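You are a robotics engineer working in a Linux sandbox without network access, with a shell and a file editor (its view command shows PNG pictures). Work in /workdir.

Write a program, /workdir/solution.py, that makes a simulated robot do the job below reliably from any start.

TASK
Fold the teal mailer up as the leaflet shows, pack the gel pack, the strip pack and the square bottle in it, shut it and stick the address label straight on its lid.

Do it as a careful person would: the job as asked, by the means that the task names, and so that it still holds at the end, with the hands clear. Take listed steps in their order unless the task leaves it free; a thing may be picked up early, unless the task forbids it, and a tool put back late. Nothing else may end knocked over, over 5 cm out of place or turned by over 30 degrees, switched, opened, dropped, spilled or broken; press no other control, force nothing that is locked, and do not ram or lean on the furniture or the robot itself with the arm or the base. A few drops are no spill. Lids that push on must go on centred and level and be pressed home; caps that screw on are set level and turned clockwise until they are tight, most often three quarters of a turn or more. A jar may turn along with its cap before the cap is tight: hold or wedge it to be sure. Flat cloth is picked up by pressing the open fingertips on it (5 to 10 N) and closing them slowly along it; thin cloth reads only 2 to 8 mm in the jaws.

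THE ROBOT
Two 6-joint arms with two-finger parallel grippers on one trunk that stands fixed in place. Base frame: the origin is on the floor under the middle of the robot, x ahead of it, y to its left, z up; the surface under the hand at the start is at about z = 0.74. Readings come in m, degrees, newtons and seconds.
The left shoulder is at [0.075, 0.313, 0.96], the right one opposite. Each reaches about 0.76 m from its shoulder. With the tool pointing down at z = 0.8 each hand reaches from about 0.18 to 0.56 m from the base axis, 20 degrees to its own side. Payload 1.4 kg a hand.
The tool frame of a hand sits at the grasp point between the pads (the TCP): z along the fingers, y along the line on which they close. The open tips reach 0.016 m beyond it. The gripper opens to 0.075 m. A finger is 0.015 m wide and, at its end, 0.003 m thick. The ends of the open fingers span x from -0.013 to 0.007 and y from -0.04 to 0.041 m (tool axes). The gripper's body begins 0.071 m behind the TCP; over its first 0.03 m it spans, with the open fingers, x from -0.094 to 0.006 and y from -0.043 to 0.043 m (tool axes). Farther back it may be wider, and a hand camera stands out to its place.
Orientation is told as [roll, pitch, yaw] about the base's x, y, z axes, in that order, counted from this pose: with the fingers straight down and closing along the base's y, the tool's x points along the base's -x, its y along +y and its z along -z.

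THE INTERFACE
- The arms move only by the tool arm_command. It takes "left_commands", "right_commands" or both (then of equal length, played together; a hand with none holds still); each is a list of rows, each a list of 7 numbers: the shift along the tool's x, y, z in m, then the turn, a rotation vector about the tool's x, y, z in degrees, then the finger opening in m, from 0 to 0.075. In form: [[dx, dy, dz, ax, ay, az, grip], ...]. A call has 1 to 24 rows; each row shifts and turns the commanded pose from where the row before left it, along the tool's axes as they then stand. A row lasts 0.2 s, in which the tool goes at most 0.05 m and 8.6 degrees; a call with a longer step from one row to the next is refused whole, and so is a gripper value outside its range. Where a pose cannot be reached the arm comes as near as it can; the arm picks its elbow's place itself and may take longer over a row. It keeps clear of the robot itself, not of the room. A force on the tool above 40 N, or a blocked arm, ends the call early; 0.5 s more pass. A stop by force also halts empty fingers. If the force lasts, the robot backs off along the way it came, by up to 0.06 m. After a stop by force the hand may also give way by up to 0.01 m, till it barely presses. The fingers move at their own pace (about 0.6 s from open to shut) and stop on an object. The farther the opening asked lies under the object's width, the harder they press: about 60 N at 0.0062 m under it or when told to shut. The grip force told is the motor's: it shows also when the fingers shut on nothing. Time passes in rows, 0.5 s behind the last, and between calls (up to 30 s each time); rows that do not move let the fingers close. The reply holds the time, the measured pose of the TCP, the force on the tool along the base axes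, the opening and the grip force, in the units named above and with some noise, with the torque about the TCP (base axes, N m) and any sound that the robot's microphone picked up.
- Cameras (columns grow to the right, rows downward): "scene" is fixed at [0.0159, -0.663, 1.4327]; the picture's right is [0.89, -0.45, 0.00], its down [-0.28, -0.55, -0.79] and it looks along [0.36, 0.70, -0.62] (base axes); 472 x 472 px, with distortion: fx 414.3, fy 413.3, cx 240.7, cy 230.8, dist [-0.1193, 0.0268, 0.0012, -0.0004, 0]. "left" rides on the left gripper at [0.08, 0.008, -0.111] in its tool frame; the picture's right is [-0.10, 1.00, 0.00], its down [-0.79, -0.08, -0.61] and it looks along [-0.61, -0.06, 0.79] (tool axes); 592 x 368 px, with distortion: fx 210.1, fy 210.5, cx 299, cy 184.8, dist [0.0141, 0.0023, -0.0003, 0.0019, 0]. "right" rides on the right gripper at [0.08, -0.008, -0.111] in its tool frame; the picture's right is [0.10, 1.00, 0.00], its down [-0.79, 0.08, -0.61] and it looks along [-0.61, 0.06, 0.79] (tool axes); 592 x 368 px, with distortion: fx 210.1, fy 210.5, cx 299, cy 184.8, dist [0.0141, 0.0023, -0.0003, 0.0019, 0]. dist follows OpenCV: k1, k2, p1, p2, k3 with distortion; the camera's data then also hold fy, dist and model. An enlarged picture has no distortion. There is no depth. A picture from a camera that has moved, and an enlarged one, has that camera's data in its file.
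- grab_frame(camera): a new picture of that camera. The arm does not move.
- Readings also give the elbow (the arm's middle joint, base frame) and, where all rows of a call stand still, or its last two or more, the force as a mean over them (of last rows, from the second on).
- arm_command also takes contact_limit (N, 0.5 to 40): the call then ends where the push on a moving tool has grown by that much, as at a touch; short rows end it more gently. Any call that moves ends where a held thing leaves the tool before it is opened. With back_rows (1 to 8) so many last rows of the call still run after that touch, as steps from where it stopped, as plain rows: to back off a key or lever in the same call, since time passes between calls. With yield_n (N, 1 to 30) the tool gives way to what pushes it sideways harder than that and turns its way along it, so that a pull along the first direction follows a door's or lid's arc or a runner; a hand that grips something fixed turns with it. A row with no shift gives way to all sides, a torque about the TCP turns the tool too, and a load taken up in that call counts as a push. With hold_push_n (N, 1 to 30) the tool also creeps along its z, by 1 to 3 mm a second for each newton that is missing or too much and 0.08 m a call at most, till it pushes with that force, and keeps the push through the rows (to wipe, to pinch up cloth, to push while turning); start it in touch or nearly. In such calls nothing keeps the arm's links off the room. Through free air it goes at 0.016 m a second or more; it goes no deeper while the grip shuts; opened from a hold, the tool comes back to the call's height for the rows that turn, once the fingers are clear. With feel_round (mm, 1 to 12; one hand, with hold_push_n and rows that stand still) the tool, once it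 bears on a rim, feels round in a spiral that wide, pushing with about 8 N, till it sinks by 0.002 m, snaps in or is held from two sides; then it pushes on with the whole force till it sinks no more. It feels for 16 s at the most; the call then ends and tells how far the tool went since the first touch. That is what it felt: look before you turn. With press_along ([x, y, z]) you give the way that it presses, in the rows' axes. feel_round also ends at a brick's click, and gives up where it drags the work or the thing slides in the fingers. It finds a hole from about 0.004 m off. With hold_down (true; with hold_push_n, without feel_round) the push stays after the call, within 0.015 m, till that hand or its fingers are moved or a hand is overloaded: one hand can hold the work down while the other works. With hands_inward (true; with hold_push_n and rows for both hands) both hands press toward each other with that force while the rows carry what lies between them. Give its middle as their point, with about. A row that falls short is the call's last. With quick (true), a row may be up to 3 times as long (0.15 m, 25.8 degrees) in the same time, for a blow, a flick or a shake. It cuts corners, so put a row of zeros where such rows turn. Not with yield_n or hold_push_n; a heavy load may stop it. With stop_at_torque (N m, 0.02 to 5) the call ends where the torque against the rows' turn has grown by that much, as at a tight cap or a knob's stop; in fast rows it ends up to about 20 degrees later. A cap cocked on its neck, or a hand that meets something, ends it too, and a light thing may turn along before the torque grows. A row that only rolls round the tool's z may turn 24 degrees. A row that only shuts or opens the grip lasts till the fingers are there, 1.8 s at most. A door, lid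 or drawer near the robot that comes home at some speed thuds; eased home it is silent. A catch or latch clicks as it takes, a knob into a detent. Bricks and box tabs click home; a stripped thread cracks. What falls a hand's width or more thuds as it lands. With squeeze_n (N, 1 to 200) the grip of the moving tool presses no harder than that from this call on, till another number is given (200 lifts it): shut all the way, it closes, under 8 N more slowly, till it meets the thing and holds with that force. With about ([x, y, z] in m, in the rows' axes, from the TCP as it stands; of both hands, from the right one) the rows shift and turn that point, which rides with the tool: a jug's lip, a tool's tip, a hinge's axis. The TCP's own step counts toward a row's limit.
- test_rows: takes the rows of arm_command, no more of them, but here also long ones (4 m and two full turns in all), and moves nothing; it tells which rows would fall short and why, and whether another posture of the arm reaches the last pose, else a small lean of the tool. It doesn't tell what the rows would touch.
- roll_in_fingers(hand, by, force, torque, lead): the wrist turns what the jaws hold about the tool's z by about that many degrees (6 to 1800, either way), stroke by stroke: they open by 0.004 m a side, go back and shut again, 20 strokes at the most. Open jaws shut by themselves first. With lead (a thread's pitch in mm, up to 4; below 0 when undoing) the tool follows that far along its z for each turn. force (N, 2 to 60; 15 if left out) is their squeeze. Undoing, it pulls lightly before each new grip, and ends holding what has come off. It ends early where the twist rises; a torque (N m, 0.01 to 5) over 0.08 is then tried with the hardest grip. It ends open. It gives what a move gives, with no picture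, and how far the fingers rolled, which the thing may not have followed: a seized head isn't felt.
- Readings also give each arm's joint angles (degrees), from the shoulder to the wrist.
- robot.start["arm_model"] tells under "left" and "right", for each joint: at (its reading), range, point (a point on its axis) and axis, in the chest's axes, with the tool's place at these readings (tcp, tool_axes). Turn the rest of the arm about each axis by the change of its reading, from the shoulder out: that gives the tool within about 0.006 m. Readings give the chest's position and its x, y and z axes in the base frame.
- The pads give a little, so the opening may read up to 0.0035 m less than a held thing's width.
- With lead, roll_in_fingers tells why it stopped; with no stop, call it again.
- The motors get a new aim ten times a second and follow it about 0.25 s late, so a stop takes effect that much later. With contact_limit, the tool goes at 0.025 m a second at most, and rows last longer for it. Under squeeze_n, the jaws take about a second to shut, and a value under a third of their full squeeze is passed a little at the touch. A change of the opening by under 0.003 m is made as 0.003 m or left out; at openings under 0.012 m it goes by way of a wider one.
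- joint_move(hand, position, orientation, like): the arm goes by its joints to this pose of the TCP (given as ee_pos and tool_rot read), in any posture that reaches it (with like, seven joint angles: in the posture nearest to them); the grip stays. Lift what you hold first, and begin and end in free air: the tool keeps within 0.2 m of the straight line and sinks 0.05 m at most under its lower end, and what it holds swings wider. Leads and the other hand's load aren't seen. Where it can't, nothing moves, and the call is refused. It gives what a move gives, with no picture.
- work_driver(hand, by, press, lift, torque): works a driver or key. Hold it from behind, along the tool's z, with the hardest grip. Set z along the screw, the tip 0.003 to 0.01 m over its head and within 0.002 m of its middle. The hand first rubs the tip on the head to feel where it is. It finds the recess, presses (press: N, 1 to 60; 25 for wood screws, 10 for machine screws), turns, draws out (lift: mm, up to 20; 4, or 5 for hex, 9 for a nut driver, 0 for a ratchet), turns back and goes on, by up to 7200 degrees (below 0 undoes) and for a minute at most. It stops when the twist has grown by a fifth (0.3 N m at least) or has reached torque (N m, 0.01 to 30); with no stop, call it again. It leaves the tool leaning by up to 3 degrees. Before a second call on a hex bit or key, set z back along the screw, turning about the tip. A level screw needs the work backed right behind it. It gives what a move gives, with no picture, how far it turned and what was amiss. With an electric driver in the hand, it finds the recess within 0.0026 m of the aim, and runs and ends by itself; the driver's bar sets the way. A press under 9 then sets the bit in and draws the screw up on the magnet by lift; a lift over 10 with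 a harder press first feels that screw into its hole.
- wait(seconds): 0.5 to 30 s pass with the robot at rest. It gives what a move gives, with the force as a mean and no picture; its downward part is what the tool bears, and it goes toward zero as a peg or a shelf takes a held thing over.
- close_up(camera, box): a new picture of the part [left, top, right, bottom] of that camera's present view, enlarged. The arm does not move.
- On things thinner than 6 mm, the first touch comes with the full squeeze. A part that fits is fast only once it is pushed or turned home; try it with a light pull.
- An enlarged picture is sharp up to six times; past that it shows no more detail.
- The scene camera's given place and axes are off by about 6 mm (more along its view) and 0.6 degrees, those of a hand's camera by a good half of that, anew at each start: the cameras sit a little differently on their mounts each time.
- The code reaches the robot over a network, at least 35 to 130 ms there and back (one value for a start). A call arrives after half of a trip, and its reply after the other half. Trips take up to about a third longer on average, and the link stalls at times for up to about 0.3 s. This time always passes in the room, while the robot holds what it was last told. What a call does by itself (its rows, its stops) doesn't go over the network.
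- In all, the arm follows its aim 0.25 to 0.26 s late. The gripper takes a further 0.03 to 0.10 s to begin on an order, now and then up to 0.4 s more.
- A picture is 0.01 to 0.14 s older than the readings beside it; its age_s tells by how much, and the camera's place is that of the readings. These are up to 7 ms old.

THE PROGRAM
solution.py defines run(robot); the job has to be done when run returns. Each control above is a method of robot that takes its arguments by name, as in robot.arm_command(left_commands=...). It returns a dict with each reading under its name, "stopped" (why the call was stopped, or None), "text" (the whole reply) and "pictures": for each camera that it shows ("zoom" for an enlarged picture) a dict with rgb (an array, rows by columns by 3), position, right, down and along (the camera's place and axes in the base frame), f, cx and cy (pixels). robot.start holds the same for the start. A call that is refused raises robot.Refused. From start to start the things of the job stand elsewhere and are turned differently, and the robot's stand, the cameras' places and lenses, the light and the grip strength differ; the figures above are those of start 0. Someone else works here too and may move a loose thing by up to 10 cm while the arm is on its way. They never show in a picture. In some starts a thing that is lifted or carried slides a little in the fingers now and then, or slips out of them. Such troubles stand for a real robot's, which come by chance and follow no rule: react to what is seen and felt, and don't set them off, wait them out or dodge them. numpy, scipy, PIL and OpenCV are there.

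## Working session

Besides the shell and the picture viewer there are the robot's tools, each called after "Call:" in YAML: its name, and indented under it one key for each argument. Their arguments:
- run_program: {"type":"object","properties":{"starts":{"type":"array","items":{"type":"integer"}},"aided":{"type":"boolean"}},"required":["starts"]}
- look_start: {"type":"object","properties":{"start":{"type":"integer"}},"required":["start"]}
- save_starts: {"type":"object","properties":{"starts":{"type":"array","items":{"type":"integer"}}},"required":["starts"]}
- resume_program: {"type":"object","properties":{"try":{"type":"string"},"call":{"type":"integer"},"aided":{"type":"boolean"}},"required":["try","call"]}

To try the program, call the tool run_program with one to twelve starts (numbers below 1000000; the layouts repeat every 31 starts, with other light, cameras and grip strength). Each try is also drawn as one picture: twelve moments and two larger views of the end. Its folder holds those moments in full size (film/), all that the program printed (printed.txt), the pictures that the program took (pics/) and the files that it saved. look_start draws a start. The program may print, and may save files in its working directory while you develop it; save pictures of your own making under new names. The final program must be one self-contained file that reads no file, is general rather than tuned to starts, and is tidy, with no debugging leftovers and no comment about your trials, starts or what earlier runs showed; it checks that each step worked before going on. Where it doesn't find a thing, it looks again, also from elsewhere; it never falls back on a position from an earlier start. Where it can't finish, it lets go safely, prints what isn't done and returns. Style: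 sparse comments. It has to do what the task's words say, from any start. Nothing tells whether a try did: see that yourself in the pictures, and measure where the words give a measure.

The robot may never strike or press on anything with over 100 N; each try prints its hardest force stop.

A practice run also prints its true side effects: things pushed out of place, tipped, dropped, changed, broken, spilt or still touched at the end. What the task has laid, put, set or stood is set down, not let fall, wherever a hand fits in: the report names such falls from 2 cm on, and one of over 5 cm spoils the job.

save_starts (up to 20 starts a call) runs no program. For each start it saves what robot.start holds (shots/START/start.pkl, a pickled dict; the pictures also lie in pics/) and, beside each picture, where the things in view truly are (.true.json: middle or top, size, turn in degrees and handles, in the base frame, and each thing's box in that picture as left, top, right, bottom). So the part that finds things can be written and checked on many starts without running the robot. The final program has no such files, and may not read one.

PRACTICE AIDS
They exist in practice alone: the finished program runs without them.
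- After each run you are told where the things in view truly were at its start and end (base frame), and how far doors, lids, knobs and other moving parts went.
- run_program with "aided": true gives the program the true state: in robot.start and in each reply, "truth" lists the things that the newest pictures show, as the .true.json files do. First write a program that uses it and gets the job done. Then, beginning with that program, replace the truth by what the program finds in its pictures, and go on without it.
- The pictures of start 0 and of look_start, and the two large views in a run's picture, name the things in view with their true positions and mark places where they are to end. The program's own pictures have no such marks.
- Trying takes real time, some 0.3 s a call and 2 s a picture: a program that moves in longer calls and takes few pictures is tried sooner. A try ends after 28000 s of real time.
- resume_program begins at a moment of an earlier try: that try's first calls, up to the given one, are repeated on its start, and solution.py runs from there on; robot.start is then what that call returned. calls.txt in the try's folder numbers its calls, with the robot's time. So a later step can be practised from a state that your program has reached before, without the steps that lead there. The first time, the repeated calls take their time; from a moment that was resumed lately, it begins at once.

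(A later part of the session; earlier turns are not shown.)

```bash
cd /workdir; ls; wc -l src/*.py dev/*.py; cat src/a_geom.py src/b_arm.py
```

```text
dev
exp
pics
runs
shots
solution.py
src
start0
   84 src/a_geom.py
  182 src/b_arm.py
   75 src/c_model.py
  118 src/c_room.py
  276 src/d_sight.py
  169 src/e_job.py
   33 src/f_fold.py
    7 dev/build.py
   68 dev/calib.py
   36 dev/calib2.py
  105 dev/devtools.py
   20 dev/geom.py
   15 dev/lib.py
   13 dev/mont.py
  127 dev/old_f_fold.py
  155 dev/old_sweep.py
   16 dev/rect.py
   13 dev/summ.py
   20 dev/sysid.py
   16 dev/sysid2.py
   24 dev/sysid3.py
   13 dev/t.py
   24 dev/tips.py
   11 dev/top.py
   21 dev/trunk.py
 1641 total
"""Folds the teal mailer, packs it, shuts it and labels it. Lengths in mm, angles in degrees."""
import cv2
import numpy as np
from scipy.optimize import least_squares
from scipy.spatial import ConvexHull, cKDTree
from scipy.spatial.transform import Rotation

X, Y, Z = np.eye(3)
DOWN = np.diag([-1.0, 1.0, -1.0])
TABLE = 740.0


class Failure(Exception):
    pass


# ---------------------------------------------------------------- geometry

def vec(*a):
    return np.array(a, float)


def unit(v):
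    v = np.asarray(v, float)
    return v / np.maximum(np.linalg.norm(v, axis=-1, keepdims=True), 1e-12)


def sin(a):
    return np.sin(np.radians(a))


def cos(a):
    return np.cos(np.radians(a))


def bearing(v):
    return float(np.degrees(np.arctan2(v[1], v[0])))


def wrap(a, period=360.0):
    return (a + period / 2) % period - period / 2


def turn(rotvec):
    return cv2.Rodrigues(np.radians(np.asarray(rotvec, float)))[0]


def rotvec(R):
    return Rotation.from_matrix(R[:3, :3]).as_rotvec(degrees=True)


def pose(p=(0, 0, 0), R=None):
    T = np.eye(4)
    T[:3, 3] = p
    if R is not None:
        T[:3, :3] = R[:3, :3]
    return T


def inv(T):
    return pose(-T[:3, :3].T @ T[:3, 3], T[:3, :3].T)


def apply(T, points):
    return np.asarray(points, float) @ T[:3, :3].T + T[:3, 3]


def about(point, rv):
    R = turn(rv)
    return pose(point - R @ point, R)


def flat(x, y, yaw, z=TABLE):
    return pose((x, y, z), turn(Z * yaw))


def shifted(T, d):
    return pose(T[:3, 3] + d, T)


def blend(A, B, t):
    return pose(A[:3, 3] + t * (B[:3, 3] - A[:3, 3]), A[:3, :3] @ turn(t * rotvec(inv(A) @ B)))


# ---------------------------------------------------------------- arms

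WRIST = vec(-44.0, 0, -166.3)
TIP = vec(0, 0, 16.0)
UPPER, FORE, FORE_RISE, DROP = 264.0, np.hypot(245, 60), bearing((245, 60)), 74.0
LOW = vec(-140, -88, 20, -88, -88, -118)
HIGH = vec(140, 118, 175, 88, 88, 118)
STIFFNESS = vec(80, 80, 80, 10, 11, 10) * np.radians(1000)
FRICTION = vec(0.24, 0.54, 0.45, 0.31, 0.37, 0.33)
SIDE = {'left': 1, 'right': -1}


def forward(side, q):
    """Pose of the fingertips for joint angles q."""
    pitch, rise = q[1] + q[2] + q[3] - 180, 90 + FORE_RISE - q[1] - q[2]
    r = 20 + UPPER * sin(q[1]) + FORE * cos(rise) - DROP * sin(pitch)
    z = 960 + UPPER * cos(q[1]) + FORE * sin(rise) - DROP * cos(pitch)
    R = turn(Z * q[0]) @ turn(Y * pitch) @ turn(X * q[4]) @ turn(Z * q[5]) @ DOWN
    return pose(vec(60 + r * cos(q[0]), 300 * side + r * sin(q[0]), z) + R @ (TIP - WRIST), R)


def inverse(side, T):
    """Joint angles for a fingertip pose, and the room left to the nearest limit."""
    w = apply(T, WRIST - TIP) - (60, 300 * side, 960)
    swing = bearing(w)
    R = turn(-Z * swing) @ T[:3, :3] @ DOWN
    pitch = bearing((R[2, 2], R[0, 2]))
    lean = -np.degrees(np.arcsin(np.clip(R[1, 2], -1, 1)))
    r, z = np.hypot(w[0], w[1]) - 20 + DROP * sin(pitch), w[2] + DROP * cos(pitch)
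    d = np.hypot(r, z)
    up = bearing((r, z)) + np.degrees(np.arccos(min(1, (UPPER ** 2 + d * d - FORE ** 2) / (2 * UPPER * d))))
    rise = bearing((r - UPPER * cos(up), z - UPPER * sin(up)))
    q = vec(swing, 90 - up, FORE_RISE + up - rise, pitch + 90 - FORE_RISE + rise, lean, bearing((R[1, 1], R[1, 0])))
    return q, min((q - LOW).min(), (HIGH - q).min()) + min(0, UPPER + FORE - d)


def levers(side, q):
    """The torque on each joint for a unit push of the fingertips along x, y and z."""
    return np.array([forward(side, q + d)[:3, 3] - forward(side, q)[:3, 3] for d in np.eye(6) / 100]) * np.degrees(100)


def bent(side, T, push):
    """The pose to command so that the fingertips push like this at T."""
    q = inverse(side, T)[0]
    return forward(side, q + levers(side, q) @ push / STIFFNESS)


class Aim:
    """A waypoint: the fingertips' pose, their opening, their push and the folds that will have changed by then."""

    def __init__(self, T, grip=None, push=(0, 0, 0), folds=None):
        self.T, self.grip, self.push, self.folds = T, grip, np.array(push, float), folds or {}


class Arm:
    """One arm. Its poses are those of the point between the fingertips."""

    def __init__(self, name, reading):
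        self.name, self.side = name, SIDE[name]
        self.bias, self.slack = np.zeros(6), np.zeros(6)
        self.note(reading)
        self.grip = min(75.0, self.width)
        self.restart(self.read)

    def note(self, reading):
        R = Rotation.from_euler('xyz', reading[self.name + '_tool_rot'], degrees=True).as_matrix() @ DOWN
        self.read = pose(np.array(reading[self.name + '_ee_pos']) * 1000, R) @ pose(TIP)
        self.width = reading[self.name + '_grip_width'] * 1000

    def restart(self, T):
        self.sent, self.wanted, self.push = T, T, np.zeros(3)

    def to_true(self, T, bias=None):
        q = inverse(self.side, T)[0]
        return forward(self.side, q + (self.bias if bias is None else bias)) @ inv(forward(self.side, q)) @ T

    def to_read(self, T):
        return self.to_true(T, -self.bias)

    def room(self, T):
        return inverse(self.side, self.to_read(T))[1]

    @property
    def at(self):
        return self.to_true(self.read)

    @property
    def goal(self):
        return self.to_true(self.wanted)

    @property
    def force(self):
        """The push of the fingertips, from how far the soft joints have given."""
        q = inverse(self.side, self.read)[0]
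        given = inverse(self.side, self.sent)[0] - q
        A = levers(self.side, q) / (STIFFNESS * FRICTION)[:, None]
        return np.linalg.lstsq(A, given / FRICTION, rcond=None)[0]

    def commands(self, stations):
        """Poses to command so that the joints, with their give and friction, pass through these stations."""
        last, out = inverse(self.side, self.read)[0], []
        for T, grip, push in stations:
            q, room = inverse(self.side, T)
            if room < -1:
                raise Failure(f'the {self.name} arm cannot reach far enough')
            self.slack, last = np.clip(self.slack + (q - last) / 0.25, -1, 1), q
            give = levers(self.side, q) @ push / STIFFNESS if push.any() else 0
            out.append((forward(self.side, np.clip(q + FRICTION * self.slack + give, LOW, HIGH)), grip))
        return out


def row(A, B, grip):
    step = pose(TIP) @ inv(A) @ B @ pose(-TIP)
    return [*map(float, step[:3, 3] / 1000), *map(float, rotvec(step)), float(np.clip(grip, 0, 75)) / 1000]


def rows_needed(A, B, speed, spin):
    step = row(A, B, 0)
    return max(np.linalg.norm(step[:3]) * 5000 / speed, np.linalg.norm(step[3:6]) * 5 / spin)


class Body:
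    """Sends fingertip paths of one or both arms to the robot."""

    def __init__(self, robot):
        self.robot = robot
        self.left, self.right = Arm('left', robot.start), Arm('right', robot.start)

    def note(self, reply):
        self.left.note(reply)
        self.right.note(reply)
        return reply

    def move(self, paths, speed=150, spin=32, rest=0, **options):
        """paths: arm -> list of poses or aims; the lists are played in step."""
        stations = {arm: [(arm.wanted, arm.grip, arm.push)] for arm in paths}
        for k in range(max(map(len, paths.values()))):
            legs, n = {}, 1
            for arm, path in paths.items():
                A, g, f = stations[arm][-1]
                aim = path[min(k, len(path) - 1)]
                aim = aim if isinstance(aim, Aim) else Aim(aim)
                B = arm.to_read(aim.T)
                n = max(n, rows_needed(A, B, speed, spin), np.linalg.norm(aim.push - f) / 3)
                legs[arm] = A, B, g, g if aim.grip is None else aim.grip, f, aim.push
            n = int(np.ceil(n - 1e-6))
            for arm, (A, B, g, h, f, e) in legs.items():
                stations[arm] += [(blend(A, B, t), g + (h - g) * t, f + (e - f) * t) for t in np.arange(1, n + 1) / n]
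        tracks = {arm: [(arm.sent, arm.grip)] + arm.commands(s[1:] + s[-1:] * rest) for arm, s in stations.items()}
        rows = {arm: [] for arm in paths}
        for i in range(1, len(next(iter(tracks.values())))):
            n = int(max(rows_needed(t[i - 1][0], t[i][0], 240, 42) for t in tracks.values())) + 1
            for arm, t in tracks.items():
                steps = [blend(t[i - 1][0], t[i][0], j / n) for j in range(n + 1)]
                rows[arm] += [row(A, B, t[i][1]) for A, B in zip(steps, steps[1:])]
        for arm in paths:
            arm.sent, (arm.wanted, arm.grip, arm.push) = tracks[arm][-1][0], stations[arm][-1]
        for i in range(0, len(rows[arm]), 24):
            part = {arm.name + '_commands': r[i:i + 24] for arm, r in rows.items()}
            reply = self.note(self.robot.arm_command(**part, **options))
            if reply['stopped']:
                for arm in paths:
                    arm.restart(arm.read)
                break
            if 'out of reach' in reply['text']:
                raise Failure('a hand cannot reach far enough')
        return reply

    def jump(self, arm, T):
        """A move by the joints, which also renews the commanded pose."""
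        goal = arm.to_read(T)
        angles = Rotation.from_matrix(goal[:3, :3] @ DOWN).as_euler('xyz', degrees=True)
        try:
            reply = self.robot.joint_move(hand=arm.name, position=(apply(goal, -TIP) / 1000).tolist(),
                                          orientation=angles.tolist())
        except self.robot.Refused:
            return False
        self.note(reply)
        arm.restart(arm.read if reply['stopped'] else goal)
        return not reply['stopped']
```

```bash
cd /workdir; cat src/c_model.py src/c_room.py
```

```text
# ---------------------------------------------------------------- the mailer
# Its frame: origin under the middle of the floor, x to the right, y toward the lid.

HALF = 1.5


def mirrored(half):
    return half + [(-x, y) for x, y in half[::-1]]


def die_cut():
    """name -> (parent, point on the crease, outward direction, outline) in the flat blank."""
    ear = [(95, 56.8), (139.5, 56.8), (143.3, 61), (143.3, 93), (119, 107.3), (95, 109)]
    wing = [(87, 114.3), (92, 114.7), (100, 117.3), (110, 124.5), (120, 135), (128.5, 146.5), (135, 157),
            (135, 191.7), (87, 208.8)]
    flap = [(81.8, 216), (81.8, 246), (80, 254.5), (75.4, 260.7), (69.2, 265), (61, 267)]
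    panels = {'floor': (None, (0, 0), (0, 0), mirrored([(98.3, -54), (98.3, 54)])),
              'front': ('floor', (0, -54), (0, -1), mirrored([(95, -111.3), (95, -54)])),
              'back': ('floor', (0, 54), (0, 1), mirrored([(95, 54), (95, 112)])),
              'lid': ('back', (0, 112), (0, 1), mirrored([(87, 112), (87, 216)])),
              'flap': ('lid', (0, 216), (0, 1), mirrored(flap))}
    for s in (1, -1):
        parts = {'front ear': ('front', 95, [(x, -y) for x, y in ear[::-1]]),
                 'back ear': ('back', 95, ear),
                 'wing': ('lid', 87, wing),
                 'outer': ('floor', 98.3, [(98.3, -55), (156.3, -55), (156.3, 55), (98.3, 55)]),
                 'top': (('outer', s), 156.3, [(156.3, -51), (163, -50.7), (163, 50.7), (156.3, 51)]),
                 'inner': (('top', s), 163, [(163, -50.7), (218.1, -48.4), (218.1, 48.4), (163, 50.7)])}
        for name, (parent, at, outline) in parts.items():
            panels[name, s] = parent, (s * at, 0), (s, 0), [(s * x, y) for x, y in outline[::s]]
    return {name: (parent, vec(*at, HALF), vec(*out, 0), np.array([(*p, HALF) for p in outline]))
            for name, (parent, at, out, outline) in panels.items()}


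PANELS = die_cut()
NAMES = list(PANELS)
CREASES = NAMES[1:]


def frames(angles):
    """Where the folds take each panel, in the mailer's frame."""
    out = {'floor': np.eye(4)}
    for name in CREASES:
        parent, at, outward, _ = PANELS[name]
        out[name] = out[parent] @ about(at, vec(outward[1], -outward[0], 0) * angles.get(name, 0))
    return out


def cut_edges(step=4.0):
    """Points along the cut edges: panel index, place and outward direction."""
    found = []
    for k, (name, (_, _, _, outline)) in enumerate(PANELS.items()):
        for a, b in zip(outline, np.roll(outline, -1, 0)):
            n, d = int(np.linalg.norm(b - a) / step), unit(b - a)
            out = vec(d[1], -d[0], 0)
            for t in (np.arange(n) + 0.5) / max(n, 1):
                p = a + t * (b - a)
                joined = any(cv2.pointPolygonTest(o[3][:, :2].astype('f4'), tuple((p + out / 2)[:2]), False) >= 0
                             for o in PANELS.values())
                notch, tab = name == 'front' and abs(p[0]) < 12, abs(p[0]) > 218 and 16 < abs(p[1]) < 40
                if not (joined or notch or tab):
                    found.append((k, p, out))
    for s in (1, -1):
        for t in (1, -1):
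            for y in (21, 26, 31, 36):
                found += [(0, vec(s * 88.8, t * y, HALF), s * X), (0, vec(s * 93.6, t * y, HALF), -s * X)]
            found += [(0, vec(s * 91.2, t * 16.8, HALF), t * Y), (0, vec(s * 91.2, t * 39.6, HALF), -t * Y)]
    for a in (30, 60, 90, 120, 150):
        found.append((1, vec(10.4 * cos(a), 10.4 * sin(a) - 111.3, HALF), -vec(cos(a), sin(a), 0)))
    return [np.array(column) for column in zip(*found)]


EDGE_PANEL, EDGE_AT, EDGE_OUT = cut_edges()


def panel_points(outline, step=6.0):
    rim = [a + t * (b - a) for a, b in zip(outline, np.roll(outline, -1, 0))
           for t in np.arange(0, 1, step / np.linalg.norm(b - a))]
    low, high = outline.min(0), outline.max(0)
    inside = [(x, y, HALF) for x in np.arange(low[0] + 4, high[0], 9) for y in np.arange(low[1] + 4, high[1], 9)
              if cv2.pointPolygonTest(outline[:, :2].astype('f4'), (x, y), False) > 0]
    return np.array(rim + inside)


POINTS = {name: panel_points(panel[3]) for name, panel in PANELS.items()}


# ---------------------------------------------------------------- room for the hands

NOTHING = np.zeros((0, 3))


def block(xs, ys, zs):
    return np.array([(x, y, z) for x in xs for y in ys for z in zs], float)


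def solid(T, size, step=10.0):
    """Points that fill a cuboid."""
    return apply(T, block(*(np.linspace(-s / 2, s / 2, int(s / step) + 2) for s in size)))


CASING = [block((-94, 6), (-48, 48), (-117, -80)), block((-76, -12), (-32, 32), (-215, -117)),
          block((66, 100), (-22, 22), (-150, -115)), block((-20, 70), (-8, 8), (-140, -120))]
FINGER_CUTS = [block((x, 6), (0, t), (z,)) for z, x, t in ((0, -6, 3), (-22, -24, 8), (-45, -48, 18), (-62, -92, 27),
                                                           (-80, -94, 28))]
FINGER = [np.vstack(pair) for pair in zip(FINGER_CUTS, FINGER_CUTS[1:])]
CASING_FACES, FINGER_FACES = ([np.unique(ConvexHull(part).equations.round(6), axis=0) for part in parts]
                              for parts in (CASING, FINGER))
CASING_POINTS = np.unique(np.vstack([(p[:, None] + p).reshape(-1, 3) / 2 for p in CASING]), axis=0)
BULK, BULK_RADII = np.array([(87, -8, -136), (-44, -6, -195), (-37, -2, -59)]), vec(31, 52, 88)


def fingers(width):
    return [(part + Y * width / 2) * (1, s, 1) for s in (1, -1) for part in FINGER]


def hand_points(T, width):
    return apply(T, np.vstack([CASING_POINTS] + fingers(width)))


def outside(faces, p):
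    return min((p @ H[:, :3].T + H[:, 3]).max(1).min() for H in faces) if len(p) else 50.0


def hand_gaps(T, width, points):
    """How far the nearest of the points lies from the gripper's casing and from its fingers."""
    p = apply(inv(T), points)
    p = p[(abs(p - (0, 0, -105)) < (130, 90, 140)).all(1)]
    near = p[(p[:, 2] > -100) & (p[:, 0] < 30)]
    return (outside(CASING_FACES, p[p[:, 2] < -50]),
            outside(FINGER_FACES, np.c_[near[:, 0], abs(near[:, 1]) - width / 2, near[:, 2]]))


def link_points(side, T):
    """Points along the middle of the wrist and the forearm."""
    q = inverse(side, T)[0]
    out, wrist = vec(cos(q[0]), sin(q[0]), 0), apply(T, WRIST - TIP)
    pitch = q[1] + q[2] + q[3] - 180
    knuckle = wrist + DROP * (out * sin(pitch) + Z * cos(pitch))
    elbow = vec(60, 300 * side, 960) + out * (20 + UPPER * sin(q[1])) + Z * UPPER * cos(q[1])
    return np.vstack([np.linspace(wrist, knuckle, 3), np.linspace(knuckle, elbow, 8)])


class Posture:
    """An arm as an obstacle."""

    def __init__(self, side, T, width):
        self.T, self.width, self.points, self.links = T, width, hand_points(T, width), link_points(side, T)

    def gap(self, other):
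        gaps = [np.linalg.norm(self.links[:, None] - other.links, axis=2).min() - 100]
        for a, b in ((self, other), (other, self)):
            gaps += [*hand_gaps(a.T, a.width, b.points), np.linalg.norm(a.points[:, None] - b.links, axis=2).min() - 52]
        return min(gaps)

    def table_gap(self):
        z = self.points[:, 2] - TABLE
        upper = apply(inv(self.T), self.points)[:, 2] < -30
        return min(z[upper].min(), self.links[:, 2].min() - TABLE - 45)

    def trunk_gap(self):
        x, y, z = apply(self.T, BULK).T
        gaps = [np.linalg.norm(np.maximum(v, 0), axis=0) + np.minimum(v.max(0), 0)
                for v in (np.array([x - 150, z - 845]), np.array([x - 100, abs(abs(y) - 300) - 40, z - 962]))]
        return (np.minimum(*gaps) - BULK_RADII).min()


def search(misses, usual, spread, tries=24):
    """The values within the spread that miss least, with a slight liking for the usual ones."""
    usual, spread = np.array(usual, float), np.array(spread, float)

    def residuals(u):
        return np.r_[misses(usual + u * spread), 0.25 * u]

    def cost(u):
        return np.square(residuals(u)).sum()

    best = np.zeros(len(usual))
    if cost(best) > 0.02:
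        best = least_squares(residuals, best, jac=lambda u: slopes(residuals, u), bounds=(-1, 1), max_nfev=10,
                             ftol=0.02).x
    if cost(best) > 1:
        guess = min(np.random.default_rng(0).uniform(-0.8, 0.8, (tries, len(usual))), key=cost)
        best = min(best, least_squares(residuals, guess, jac=lambda u: slopes(residuals, u), bounds=(-1, 1),
                                       max_nfev=10, ftol=0.02).x, key=cost)
    return usual + best * spread


def slopes(function, x, step=0.03):
    here = function(x)
    return np.array([function(x + d) - here for d in np.eye(len(x)) * step]).T / step
```

```bash
cd /workdir; cat src/e_job.py src/f_fold.py; cat dev/devtools.py
```

```text
# ---------------------------------------------------------------- planning moves

def hand(p, yaw, lean=0.0, toward=None):
    """Fingertips at p, the sloping side of the fingers toward yaw, the tips leaning toward a bearing."""
    toward = yaw if toward is None else toward
    return pose(p, turn(vec(sin(toward), -cos(toward), 0) * lean) @ turn(Z * yaw) @ DOWN)


def backed(T, d):
    return T @ pose((0, 0, -d))


def joint_line(arm, A, B):
    a, b = inverse(arm.side, A)[0], inverse(arm.side, B)[0]
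    n = int(max(np.linalg.norm(A[:3, 3] - B[:3, 3]) / 28, abs(a - b).max() / 12)) + 1
    line = [(forward(arm.side, a + t * (b - a)), t) for t in np.arange(1, n) / n]
    return [pose(blend(A, B, t)[:3, 3], T) for T, t in line] + [B]


class Mover:
    # The room wanted: to joint limits, the table, the trunk, things from casing and fingers, and the other arm.
    ROOM = vec(6, 12, 20, 12, 5, 20)
    edge = 0.0

    def __init__(self, robot):
        self.robot = robot
        self.body = Body(robot)
        self.left, self.right = self.body.left, self.body.right
        self.sight = Sight(robot, self.body)
        self.things, self.cards = {}, {}

    def other(self, arm):
        return self.left if arm is self.right else self.right

    def go(self, arm, *path, **options):
        return self.body.move({arm: list(path)}, **options)

    def rest_pose(self, arm):
        return hand((300, 290 * arm.side, 940), -45 * arm.side, 25)

    def at(self, s, p, yaw, lean=0.0, toward=None):
        """A hand's pose in the mailer's frame, mirrored where s is -1."""
        toward = yaw if toward is None else toward
        return self.sight.place @ hand(vec(*p) * (s, 1, 1), 90 + s * (yaw - 90), lean, 90 + s * (toward - 90))

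    def way(self, v, s=1):
        return self.sight.place[:3, :3] @ (vec(*v) * (s, 1, 1))

    def card(self, changes):
        """Points on each panel after these changes to the folds and the place."""
        folds = {**self.sight.folds, **changes}
        place = folds.pop('place', self.sight.place)
        key = tuple(folds.values())
        if key not in self.cards:
            if len(self.cards) > 300:
                self.cards.clear()
            self.cards[key] = {name: apply(T, POINTS[name]) for name, T in frames(folds).items()}
        return {name: apply(place, points) for name, points in self.cards[key].items()}

    def obstacles(self, changes, touch):
        """Points that all of the hand must miss, and points that only the fingers may touch."""
        parts = {**self.card(changes), **self.things}
        groups = [np.vstack([NOTHING] + [p for name, p in parts.items() if (name in touch) == soft])
                  for soft in (False, True)]
        return [p[p[:, 2] > TABLE + 8] for p in groups]

    def crowding(self, changes):
        """How far the mailer would fall short of room to the things, the trunk and the table's edge."""
        card = np.vstack(list(self.card(changes).values()))[::3]
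        gaps = [cKDTree(points).query(card, distance_upper_bound=60)[0].min() for points in self.things.values()]
        gaps += [card[:, 0].min() - 150, apply(changes['place'], block((-70, 70), (-54, 54), (0,)))[:, 0].min() - self.edge + 15]
        return np.maximum(0, 1 - np.array(gaps) / 25)

    def postures(self, arm, aim=None):
        """Where the arm is and, if it pushes, where it is commanded to be."""
        aim = aim or Aim(arm.goal, arm.grip, arm.push)
        poses = [aim.T] + ([bent(arm.side, aim.T, aim.push)] if np.linalg.norm(aim.push) > 3 else [])
        return [Posture(arm.side, T, aim.grip) for T in poses]

    def room(self, scenes, touch=()):
        """The room of each hand in each scene (arm -> aim); an arm that is left out stays where it is."""
        present, found = {arm: self.postures(arm) for arm in (self.left, self.right)}, []
        for scene in scenes:
            placed = {**present, **{arm: self.postures(arm, aim) for arm, aim in scene.items()}}
            apart = min(a.gap(b) for a in placed[self.left] for b in placed[self.right])
            firm, soft = self.obstacles({k: v for aim in scene.values() for k, v in aim.folds.items()}, touch)
            for arm, aim in scene.items():
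                me = placed[arm][0]
                casing, finger = hand_gaps(aim.T, aim.grip, firm)
                found.append((min(arm.room(p.T) for p in placed[arm]), me.table_gap(),
                              min(p.trunk_gap() for p in placed[arm]),
                              min(casing, hand_gaps(aim.T, aim.grip, soft)[0]), finger, apart))
        return np.array(found)

    def wants(self, scenes, touch=()):
        """How far the scenes fall short of the room wanted."""
        flips = 0
        for arm in (self.left, self.right):
            joints = [inverse(arm.side, scene[arm].T)[0][5] for scene in scenes if arm in scene]
            flips += (abs(np.diff(joints)) > 170).sum()
        moved = [self.crowding(aim.folds) for scene in scenes for aim in scene.values() if 'place' in aim.folds]
        return np.r_[np.ravel(moved), np.maximum(0, 1 - self.room(scenes, touch) / self.ROOM).ravel(), 10.0 * flips]

    def plan(self, make, usual, spread, touch=(), choices=((),)):
        """Values near the usual ones, after one of the choices, for which the scenes from make have room."""
        def cost(choice, values):
            return np.square(self.wants(make(*choice, *values), touch)).sum()

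        found = []
        for choice in sorted(choices, key=lambda choice: cost(choice, usual)):
            values = search(lambda values: self.wants(make(*choice, *values), touch), usual, spread)
            found.append((cost(choice, values), (*choice, *values)))
            if found[-1][0] < 0.3:
                break
        best = min(found)[1]
        least = self.room(make(*best), touch).min(0)
        log('plan', make.__name__, np.round(best), least.round(), min(found)[0])
        if (least < (0, -2, -5, -4, -4, -8)).any():
            raise Failure('the hands have no room')
        return best

    def route(self, arm, T, grip):
        """A clear way from where the hand is to T."""
        A, best = arm.goal, (np.inf, None)
        for rise, out in [(0, 0)] + [(r, o) for o in (0, 70, 150) for r in (30, 70, 120, 180, 240)]:
            tops = [pose((*E[:2, 3], max(E[2, 3], min(A[2, 3], T[2, 3]) + rise)), E) for E in (A, T)]
            tops = [shifted(E, (-out / 3, out * arm.side, 0)) for E in tops] if rise else []
            stops = [A, *tops, T]
            aims = [Aim(E, grip) for P, Q in zip(stops, stops[1:]) for E in joint_line(arm, P, Q)]
            cost = (rise + out) / 500 + 3 * np.square(self.wants([{arm: aim} for aim in aims])[:-7]).sum()
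            if cost < best[0]:
                best = cost, aims
            if best[0] < 0.3 + rise / 500:
                break
        if best[0] > 2:
            log('route', arm.name, best[0], self.room([{arm: aim} for aim in best[1]]).min(0).round())
        return best[1]

    def travel(self, arm, aim, *then, **options):
        return self.go(arm, *self.route(arm, aim.T, aim.grip), *then, **options)

    def park(self, arm):
        self.travel(arm, Aim(self.rest_pose(arm), 0), speed=200)

    def survey(self):
        arms = self.left, self.right
        self.body.move({arm: [Aim(self.rest_pose(arm), 0)] for arm in arms}, speed=200)
        shots = [self.sight.shoot(camera) for camera in ('scene', 'left', 'right')]
        log('blank', self.sight.find_blank(shots))
        for shot in shots:
            log('fit', self.sight.fit([shot], (24, 18, 12, 8, 5, 3, 3)))
        for arm in arms:
            self.calibrate(arm)

    def calibrate(self, arm):
        centre, s, tips = apply(self.sight.place, (0, 40, 0)), arm.side, False
        ahead = bearing(centre - (60, 300 * s, 0))
        for back, height, yaw, lean, toward in ((60, 110, 0, 25, 0), (30, 70, -60, 25, -40), (10, 60, 0, 15, 0),
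                                                (50, 70, 70, 25, 50)):
            p = centre + (-back * cos(ahead), -back * sin(ahead), height)
            T = hand(p, ahead + s * yaw, lean, ahead + s * toward)
            while arm.room(T) < 5:
                T = shifted(T, (-10 * cos(ahead), -10 * sin(ahead), 0))
            self.go(arm, Aim(T, 0 if tips else 75), rest=1)
            tips = tips or self.sight.see_fingertips(arm)
            log('calib', tips, self.sight.fit([self.sight.shoot(arm.name)], (14, 10, 6, 4, 3)))
        self.go(arm, Aim(self.rest_pose(arm), 0))


# ---------------------------------------------------------------- folding

def family(name):
    """A panel and all that hangs on it."""
    return [name] + [n for child in CREASES if PANELS[child][0] == name for n in family(child)]


class Pinch:
    """Where the fingertips hold a panel: this far along its crease and from it, slanting toward the crease's end."""

    def __init__(self, name, along, radius, slant, flip):
        _, at, out, _ = PANELS[name]
        side = abs(np.cross(out, Z))
        z = -out * cos(slant) - side * sin(slant)
        self.name, self.flip = name, flip
        self.local = pose(at + side * along + out * radius, np.c_[np.cross(flip * Z, z), flip * Z, z])

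    def pose(self, place, folds):
        return place @ frames(folds)[self.name] @ self.local

    def open(self, T, width, behind=None):
        """The open hand round the panel, the finger behind the panel this far from it."""
        behind = width / 2 if behind is None else behind
        return Aim(T @ pose(Y * self.flip * (width / 2 - behind)), width)


class Folder(Mover):
    def arm_at(self, s):
        return self.right if s > 0 else self.left


class Job(Folder):
    pass
import pickle, time, traceback
np.set_printoptions(precision=1, suppress=True, linewidth=200)
_LOG = open('log.txt', 'w')
class Spy:
    def __init__(self, robot):
        self.r = robot; self.start = robot.start; self.Refused = robot.Refused; self.n = 0; self.truth = {}; self.last = robot.start
        self.take(robot.start)
    def take(self, r):
        self.fresh = {t['name']: t for t in r.get('truth', [])}
        self.truth.update(self.fresh)
    def __getattr__(self, name):
        def call(**k):
            self.n += 1
            r = getattr(self.r, name)(**k)
            self.take(r)
            if 'clock' in r: self.last = r
            odd = [l for l in r['text'].split('\n') if not l.startswith(('left_', 'right_', 'chest', 'clock', 'right joints', 'left joints')) and 'times; it has' not in l and 'stops so far' not in l and l.strip()]
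            if (odd or r['stopped']) and name not in ('grab_frame',): log('   !', name, (r['stopped'] or '')[:70], [o[:150] for o in odd if not o.startswith('stopped')])
            return r
        return call
SPY = None
def log(*a):
    a = [round(float(v), 2) if isinstance(v, (float, np.floating)) else v for v in a]
    print(f'[{SPY.n}]' if SPY else '', *a, file=_LOG, flush=True)
SHORT = {'teal mailer ' + k: v for k, v in {'front wall': 'front', 'back wall': 'back', 'lid': 'lid', 'tuck flap': 'flap'}.items()}
for _s, _n in ((1, 'right'), (-1, 'left')):
    for _k, _v in {'front ear': 'front ear', 'back ear': 'back ear', 'lid wing': 'wing', 'outer wall': 'outer', 'wall top': 'top', 'inner wall': 'inner'}.items():
        SHORT[f'teal mailer {_n} {_k}'] = (_v, _s)
def nm(n): return n if isinstance(n, str) else {'front ear': 'fe', 'back ear': 'be', 'wing': 'w', 'outer': 'o', 'top': 't', 'inner': 'i'}[n[0]] + 'LR'[n[1] > 0]
def true_folds(fresh=True): return {SHORT[k]: t['now'] for k, t in (SPY.fresh if fresh else SPY.truth).items() if k in SHORT}
def truth_line():
    m = SPY.truth.get('teal mailer')
    if not m: return ''
    return f"{m['centre']} {m['yaw']} t{m['tilt']} " + ' '.join(f'{nm(k)}={v:.0f}' for k, v in true_folds().items() if abs(v) > .5)
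def state(job, arm):
    B = inv(job.sight.place)
    return f"{arm.name[0]} at {apply(B, arm.at[:3, 3])} goal {apply(B, arm.goal[:3, 3])} F {B[:3, :3] @ arm.force} w {arm.width:.1f}"
def snap(job, tag, cams=('scene',), focus=None, arm=None):
    got = {}
    for cam in cams:
        if cam == 'scene':
            c, r = focus or ((0, 40, 40), 170)
            shot = job.sight.zoom('scene', apply(job.sight.place, vec(*c) + r * np.vstack([np.eye(3), -np.eye(3)]) * (1, 1, .6)), 0)
        else: shot = job.sight.shoot(cam)
        got.update(SPY.fresh)
        im = np.ascontiguousarray(shot.rgb[..., ::-1]).astype('u1')
        if cam != 'scene': im = np.ascontiguousarray(im[::-1, ::-1])
        cv2.imwrite(f's{SPY.n:03d}_{tag}.jpg', im)
    SPY.fresh = got
    log(tag, truth_line(), '|', state(job, arm) if arm else '')
def save(job, tag):
    d = {k: v for k, v in vars(job).items() if k not in ('robot', 'body', 'left', 'right', 'sight', 'cards')}
    pickle.dump(dict(n=SPY.n, job=d, left=vars(job.left), right=vars(job.right), x=job.sight.x, P=job.sight.P, mount=job.sight.mount,
                     pictures={c: {**p, 'rgb': np.asarray(p['rgb']).shape} for c, p in SPY.start['pictures'].items()}), open(f'state_{tag}.pkl', 'wb'))
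    log('SAVED', tag)
def restore(blob):
    import base64
    d = pickle.loads(base64.b64decode(blob))
    r = SPY.wait(seconds=0.5)
    SPY.start = {**r, 'pictures': {c: {**p, 'rgb': np.zeros(p['rgb'], 'u1')} for c, p in d['pictures'].items()}}
    job = Job(SPY)
    vars(job).update(d['job']); vars(job.left).update(d['left']); vars(job.right).update(d['right'])
    job.sight.mount = d['mount']; job.sight.keep(d['x'], d['P']); job.body.note(r)
    return job
def run(robot):
    global SPY
    SPY = Spy(robot); t0 = time.time()
    try:
        experiment(restore(BLOB) if BLOB else Job(SPY))
    except Exception:
        log(traceback.format_exc()); print('EXC')
    log('real', time.time() - t0, 'cpu', time.process_time())
import os
START = int(os.getcwd().split('start')[-1]) if 'start' in os.getcwd() else 0
def ang(*names): f = true_folds(); return ','.join(f'{f[n]:.0f}' if n in f else '?' for n in names)
def tf(name): return true_folds(False).get(name, 0)
def sync(job, place=True, cam='scene'):
    """take the folds (and the place if it has moved) from the truth"""
    for k, v in true_folds(False).items(): job.sight.expect(k, v, 3)
    m = SPY.truth['teal mailer']; T = flat(m['centre'][0] * 1000, m['centre'][1] * 1000, m['yaw'])
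    d = inv(job.sight.place) @ T
    if np.linalg.norm(d[:2, 3]) > 4 or abs(bearing(d[:, 0])) > 1.6: job.sight.expect_place(T, 3); log('moved', d[:2, 3], bearing(d[:, 0]))
def wrench(job, arm):
    q = inverse(arm.side, arm.read)[0]; given = inverse(arm.side, arm.sent)[0] - q
    tau = (given - FRICTION * arm.slack) * STIFFNESS
    W = np.array([rotvec(forward(arm.side, q + d) @ inv(forward(arm.side, q))) for d in np.eye(6) / 100]) * 100
    s = np.linalg.lstsq(np.c_[levers(arm.side, q), W * 100] / (STIFFNESS * FRICTION)[:, None], tau / (STIFFNESS * FRICTION), rcond=0.02)[0]
    B = job.sight.place[:3, :3].T
    return f"F{B @ s[:3]} M{(B @ s[3:] * 10).round()}cNm ft{(B @ SPY.last[arm.name + '_ft_torque'] * 100).round()} dR{B @ rotvec(arm.goal @ inv(arm.at))} dp{B @ (arm.goal - arm.at)[:3, 3]} w{arm.width:.1f}"
def look(job, cam, spread=6):
    S = job.sight; shot = S.shoot(cam); old = S.place
    for k, v in true_folds(False).items(): S.expect(k, v, 2)
    S.expect_place(S.place, spread); r = S.fit([shot], (14, 10, 6, 4, 3)); d = inv(old) @ S.place
    log('look', cam, r, d[:3, 3], bearing(d[:, 0]))
def true_things(job, edge):
    job.edge = edge
    for n, size in (('gel pack', (90, 48, 17)), ('strip pack', (85, 36, 17)), ('square bottle', (85, 30, 30))):
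        t = SPY.truth.get(n)
        if t: job.things[n] = solid(pose(np.array(t['centre']) * 1000, turn(Z * t['yaw'])), size)
    t = SPY.truth['address label']; T = pose(np.array(t['centre']) * 1000, turn(Z * t['yaw']))
    job.things['feeder'] = solid(T @ pose((0, 25, -37)), (120, 143, 75), 15)
def err(job):
    m = SPY.truth['teal mailer']; d = inv(flat(m['centre'][0] * 1000, m['centre'][1] * 1000, m['yaw'])) @ job.sight.place
    f = job.sight.folds
    return f"err {d[:3, 3]} {bearing(d[:, 0]):.1f} " + ' '.join(f'{nm(k)}={v:.0f}({f[k] - v:+.0f})' for k, v in true_folds(False).items() if abs(v) > 3 or abs(f[k] - v) > 3)
```

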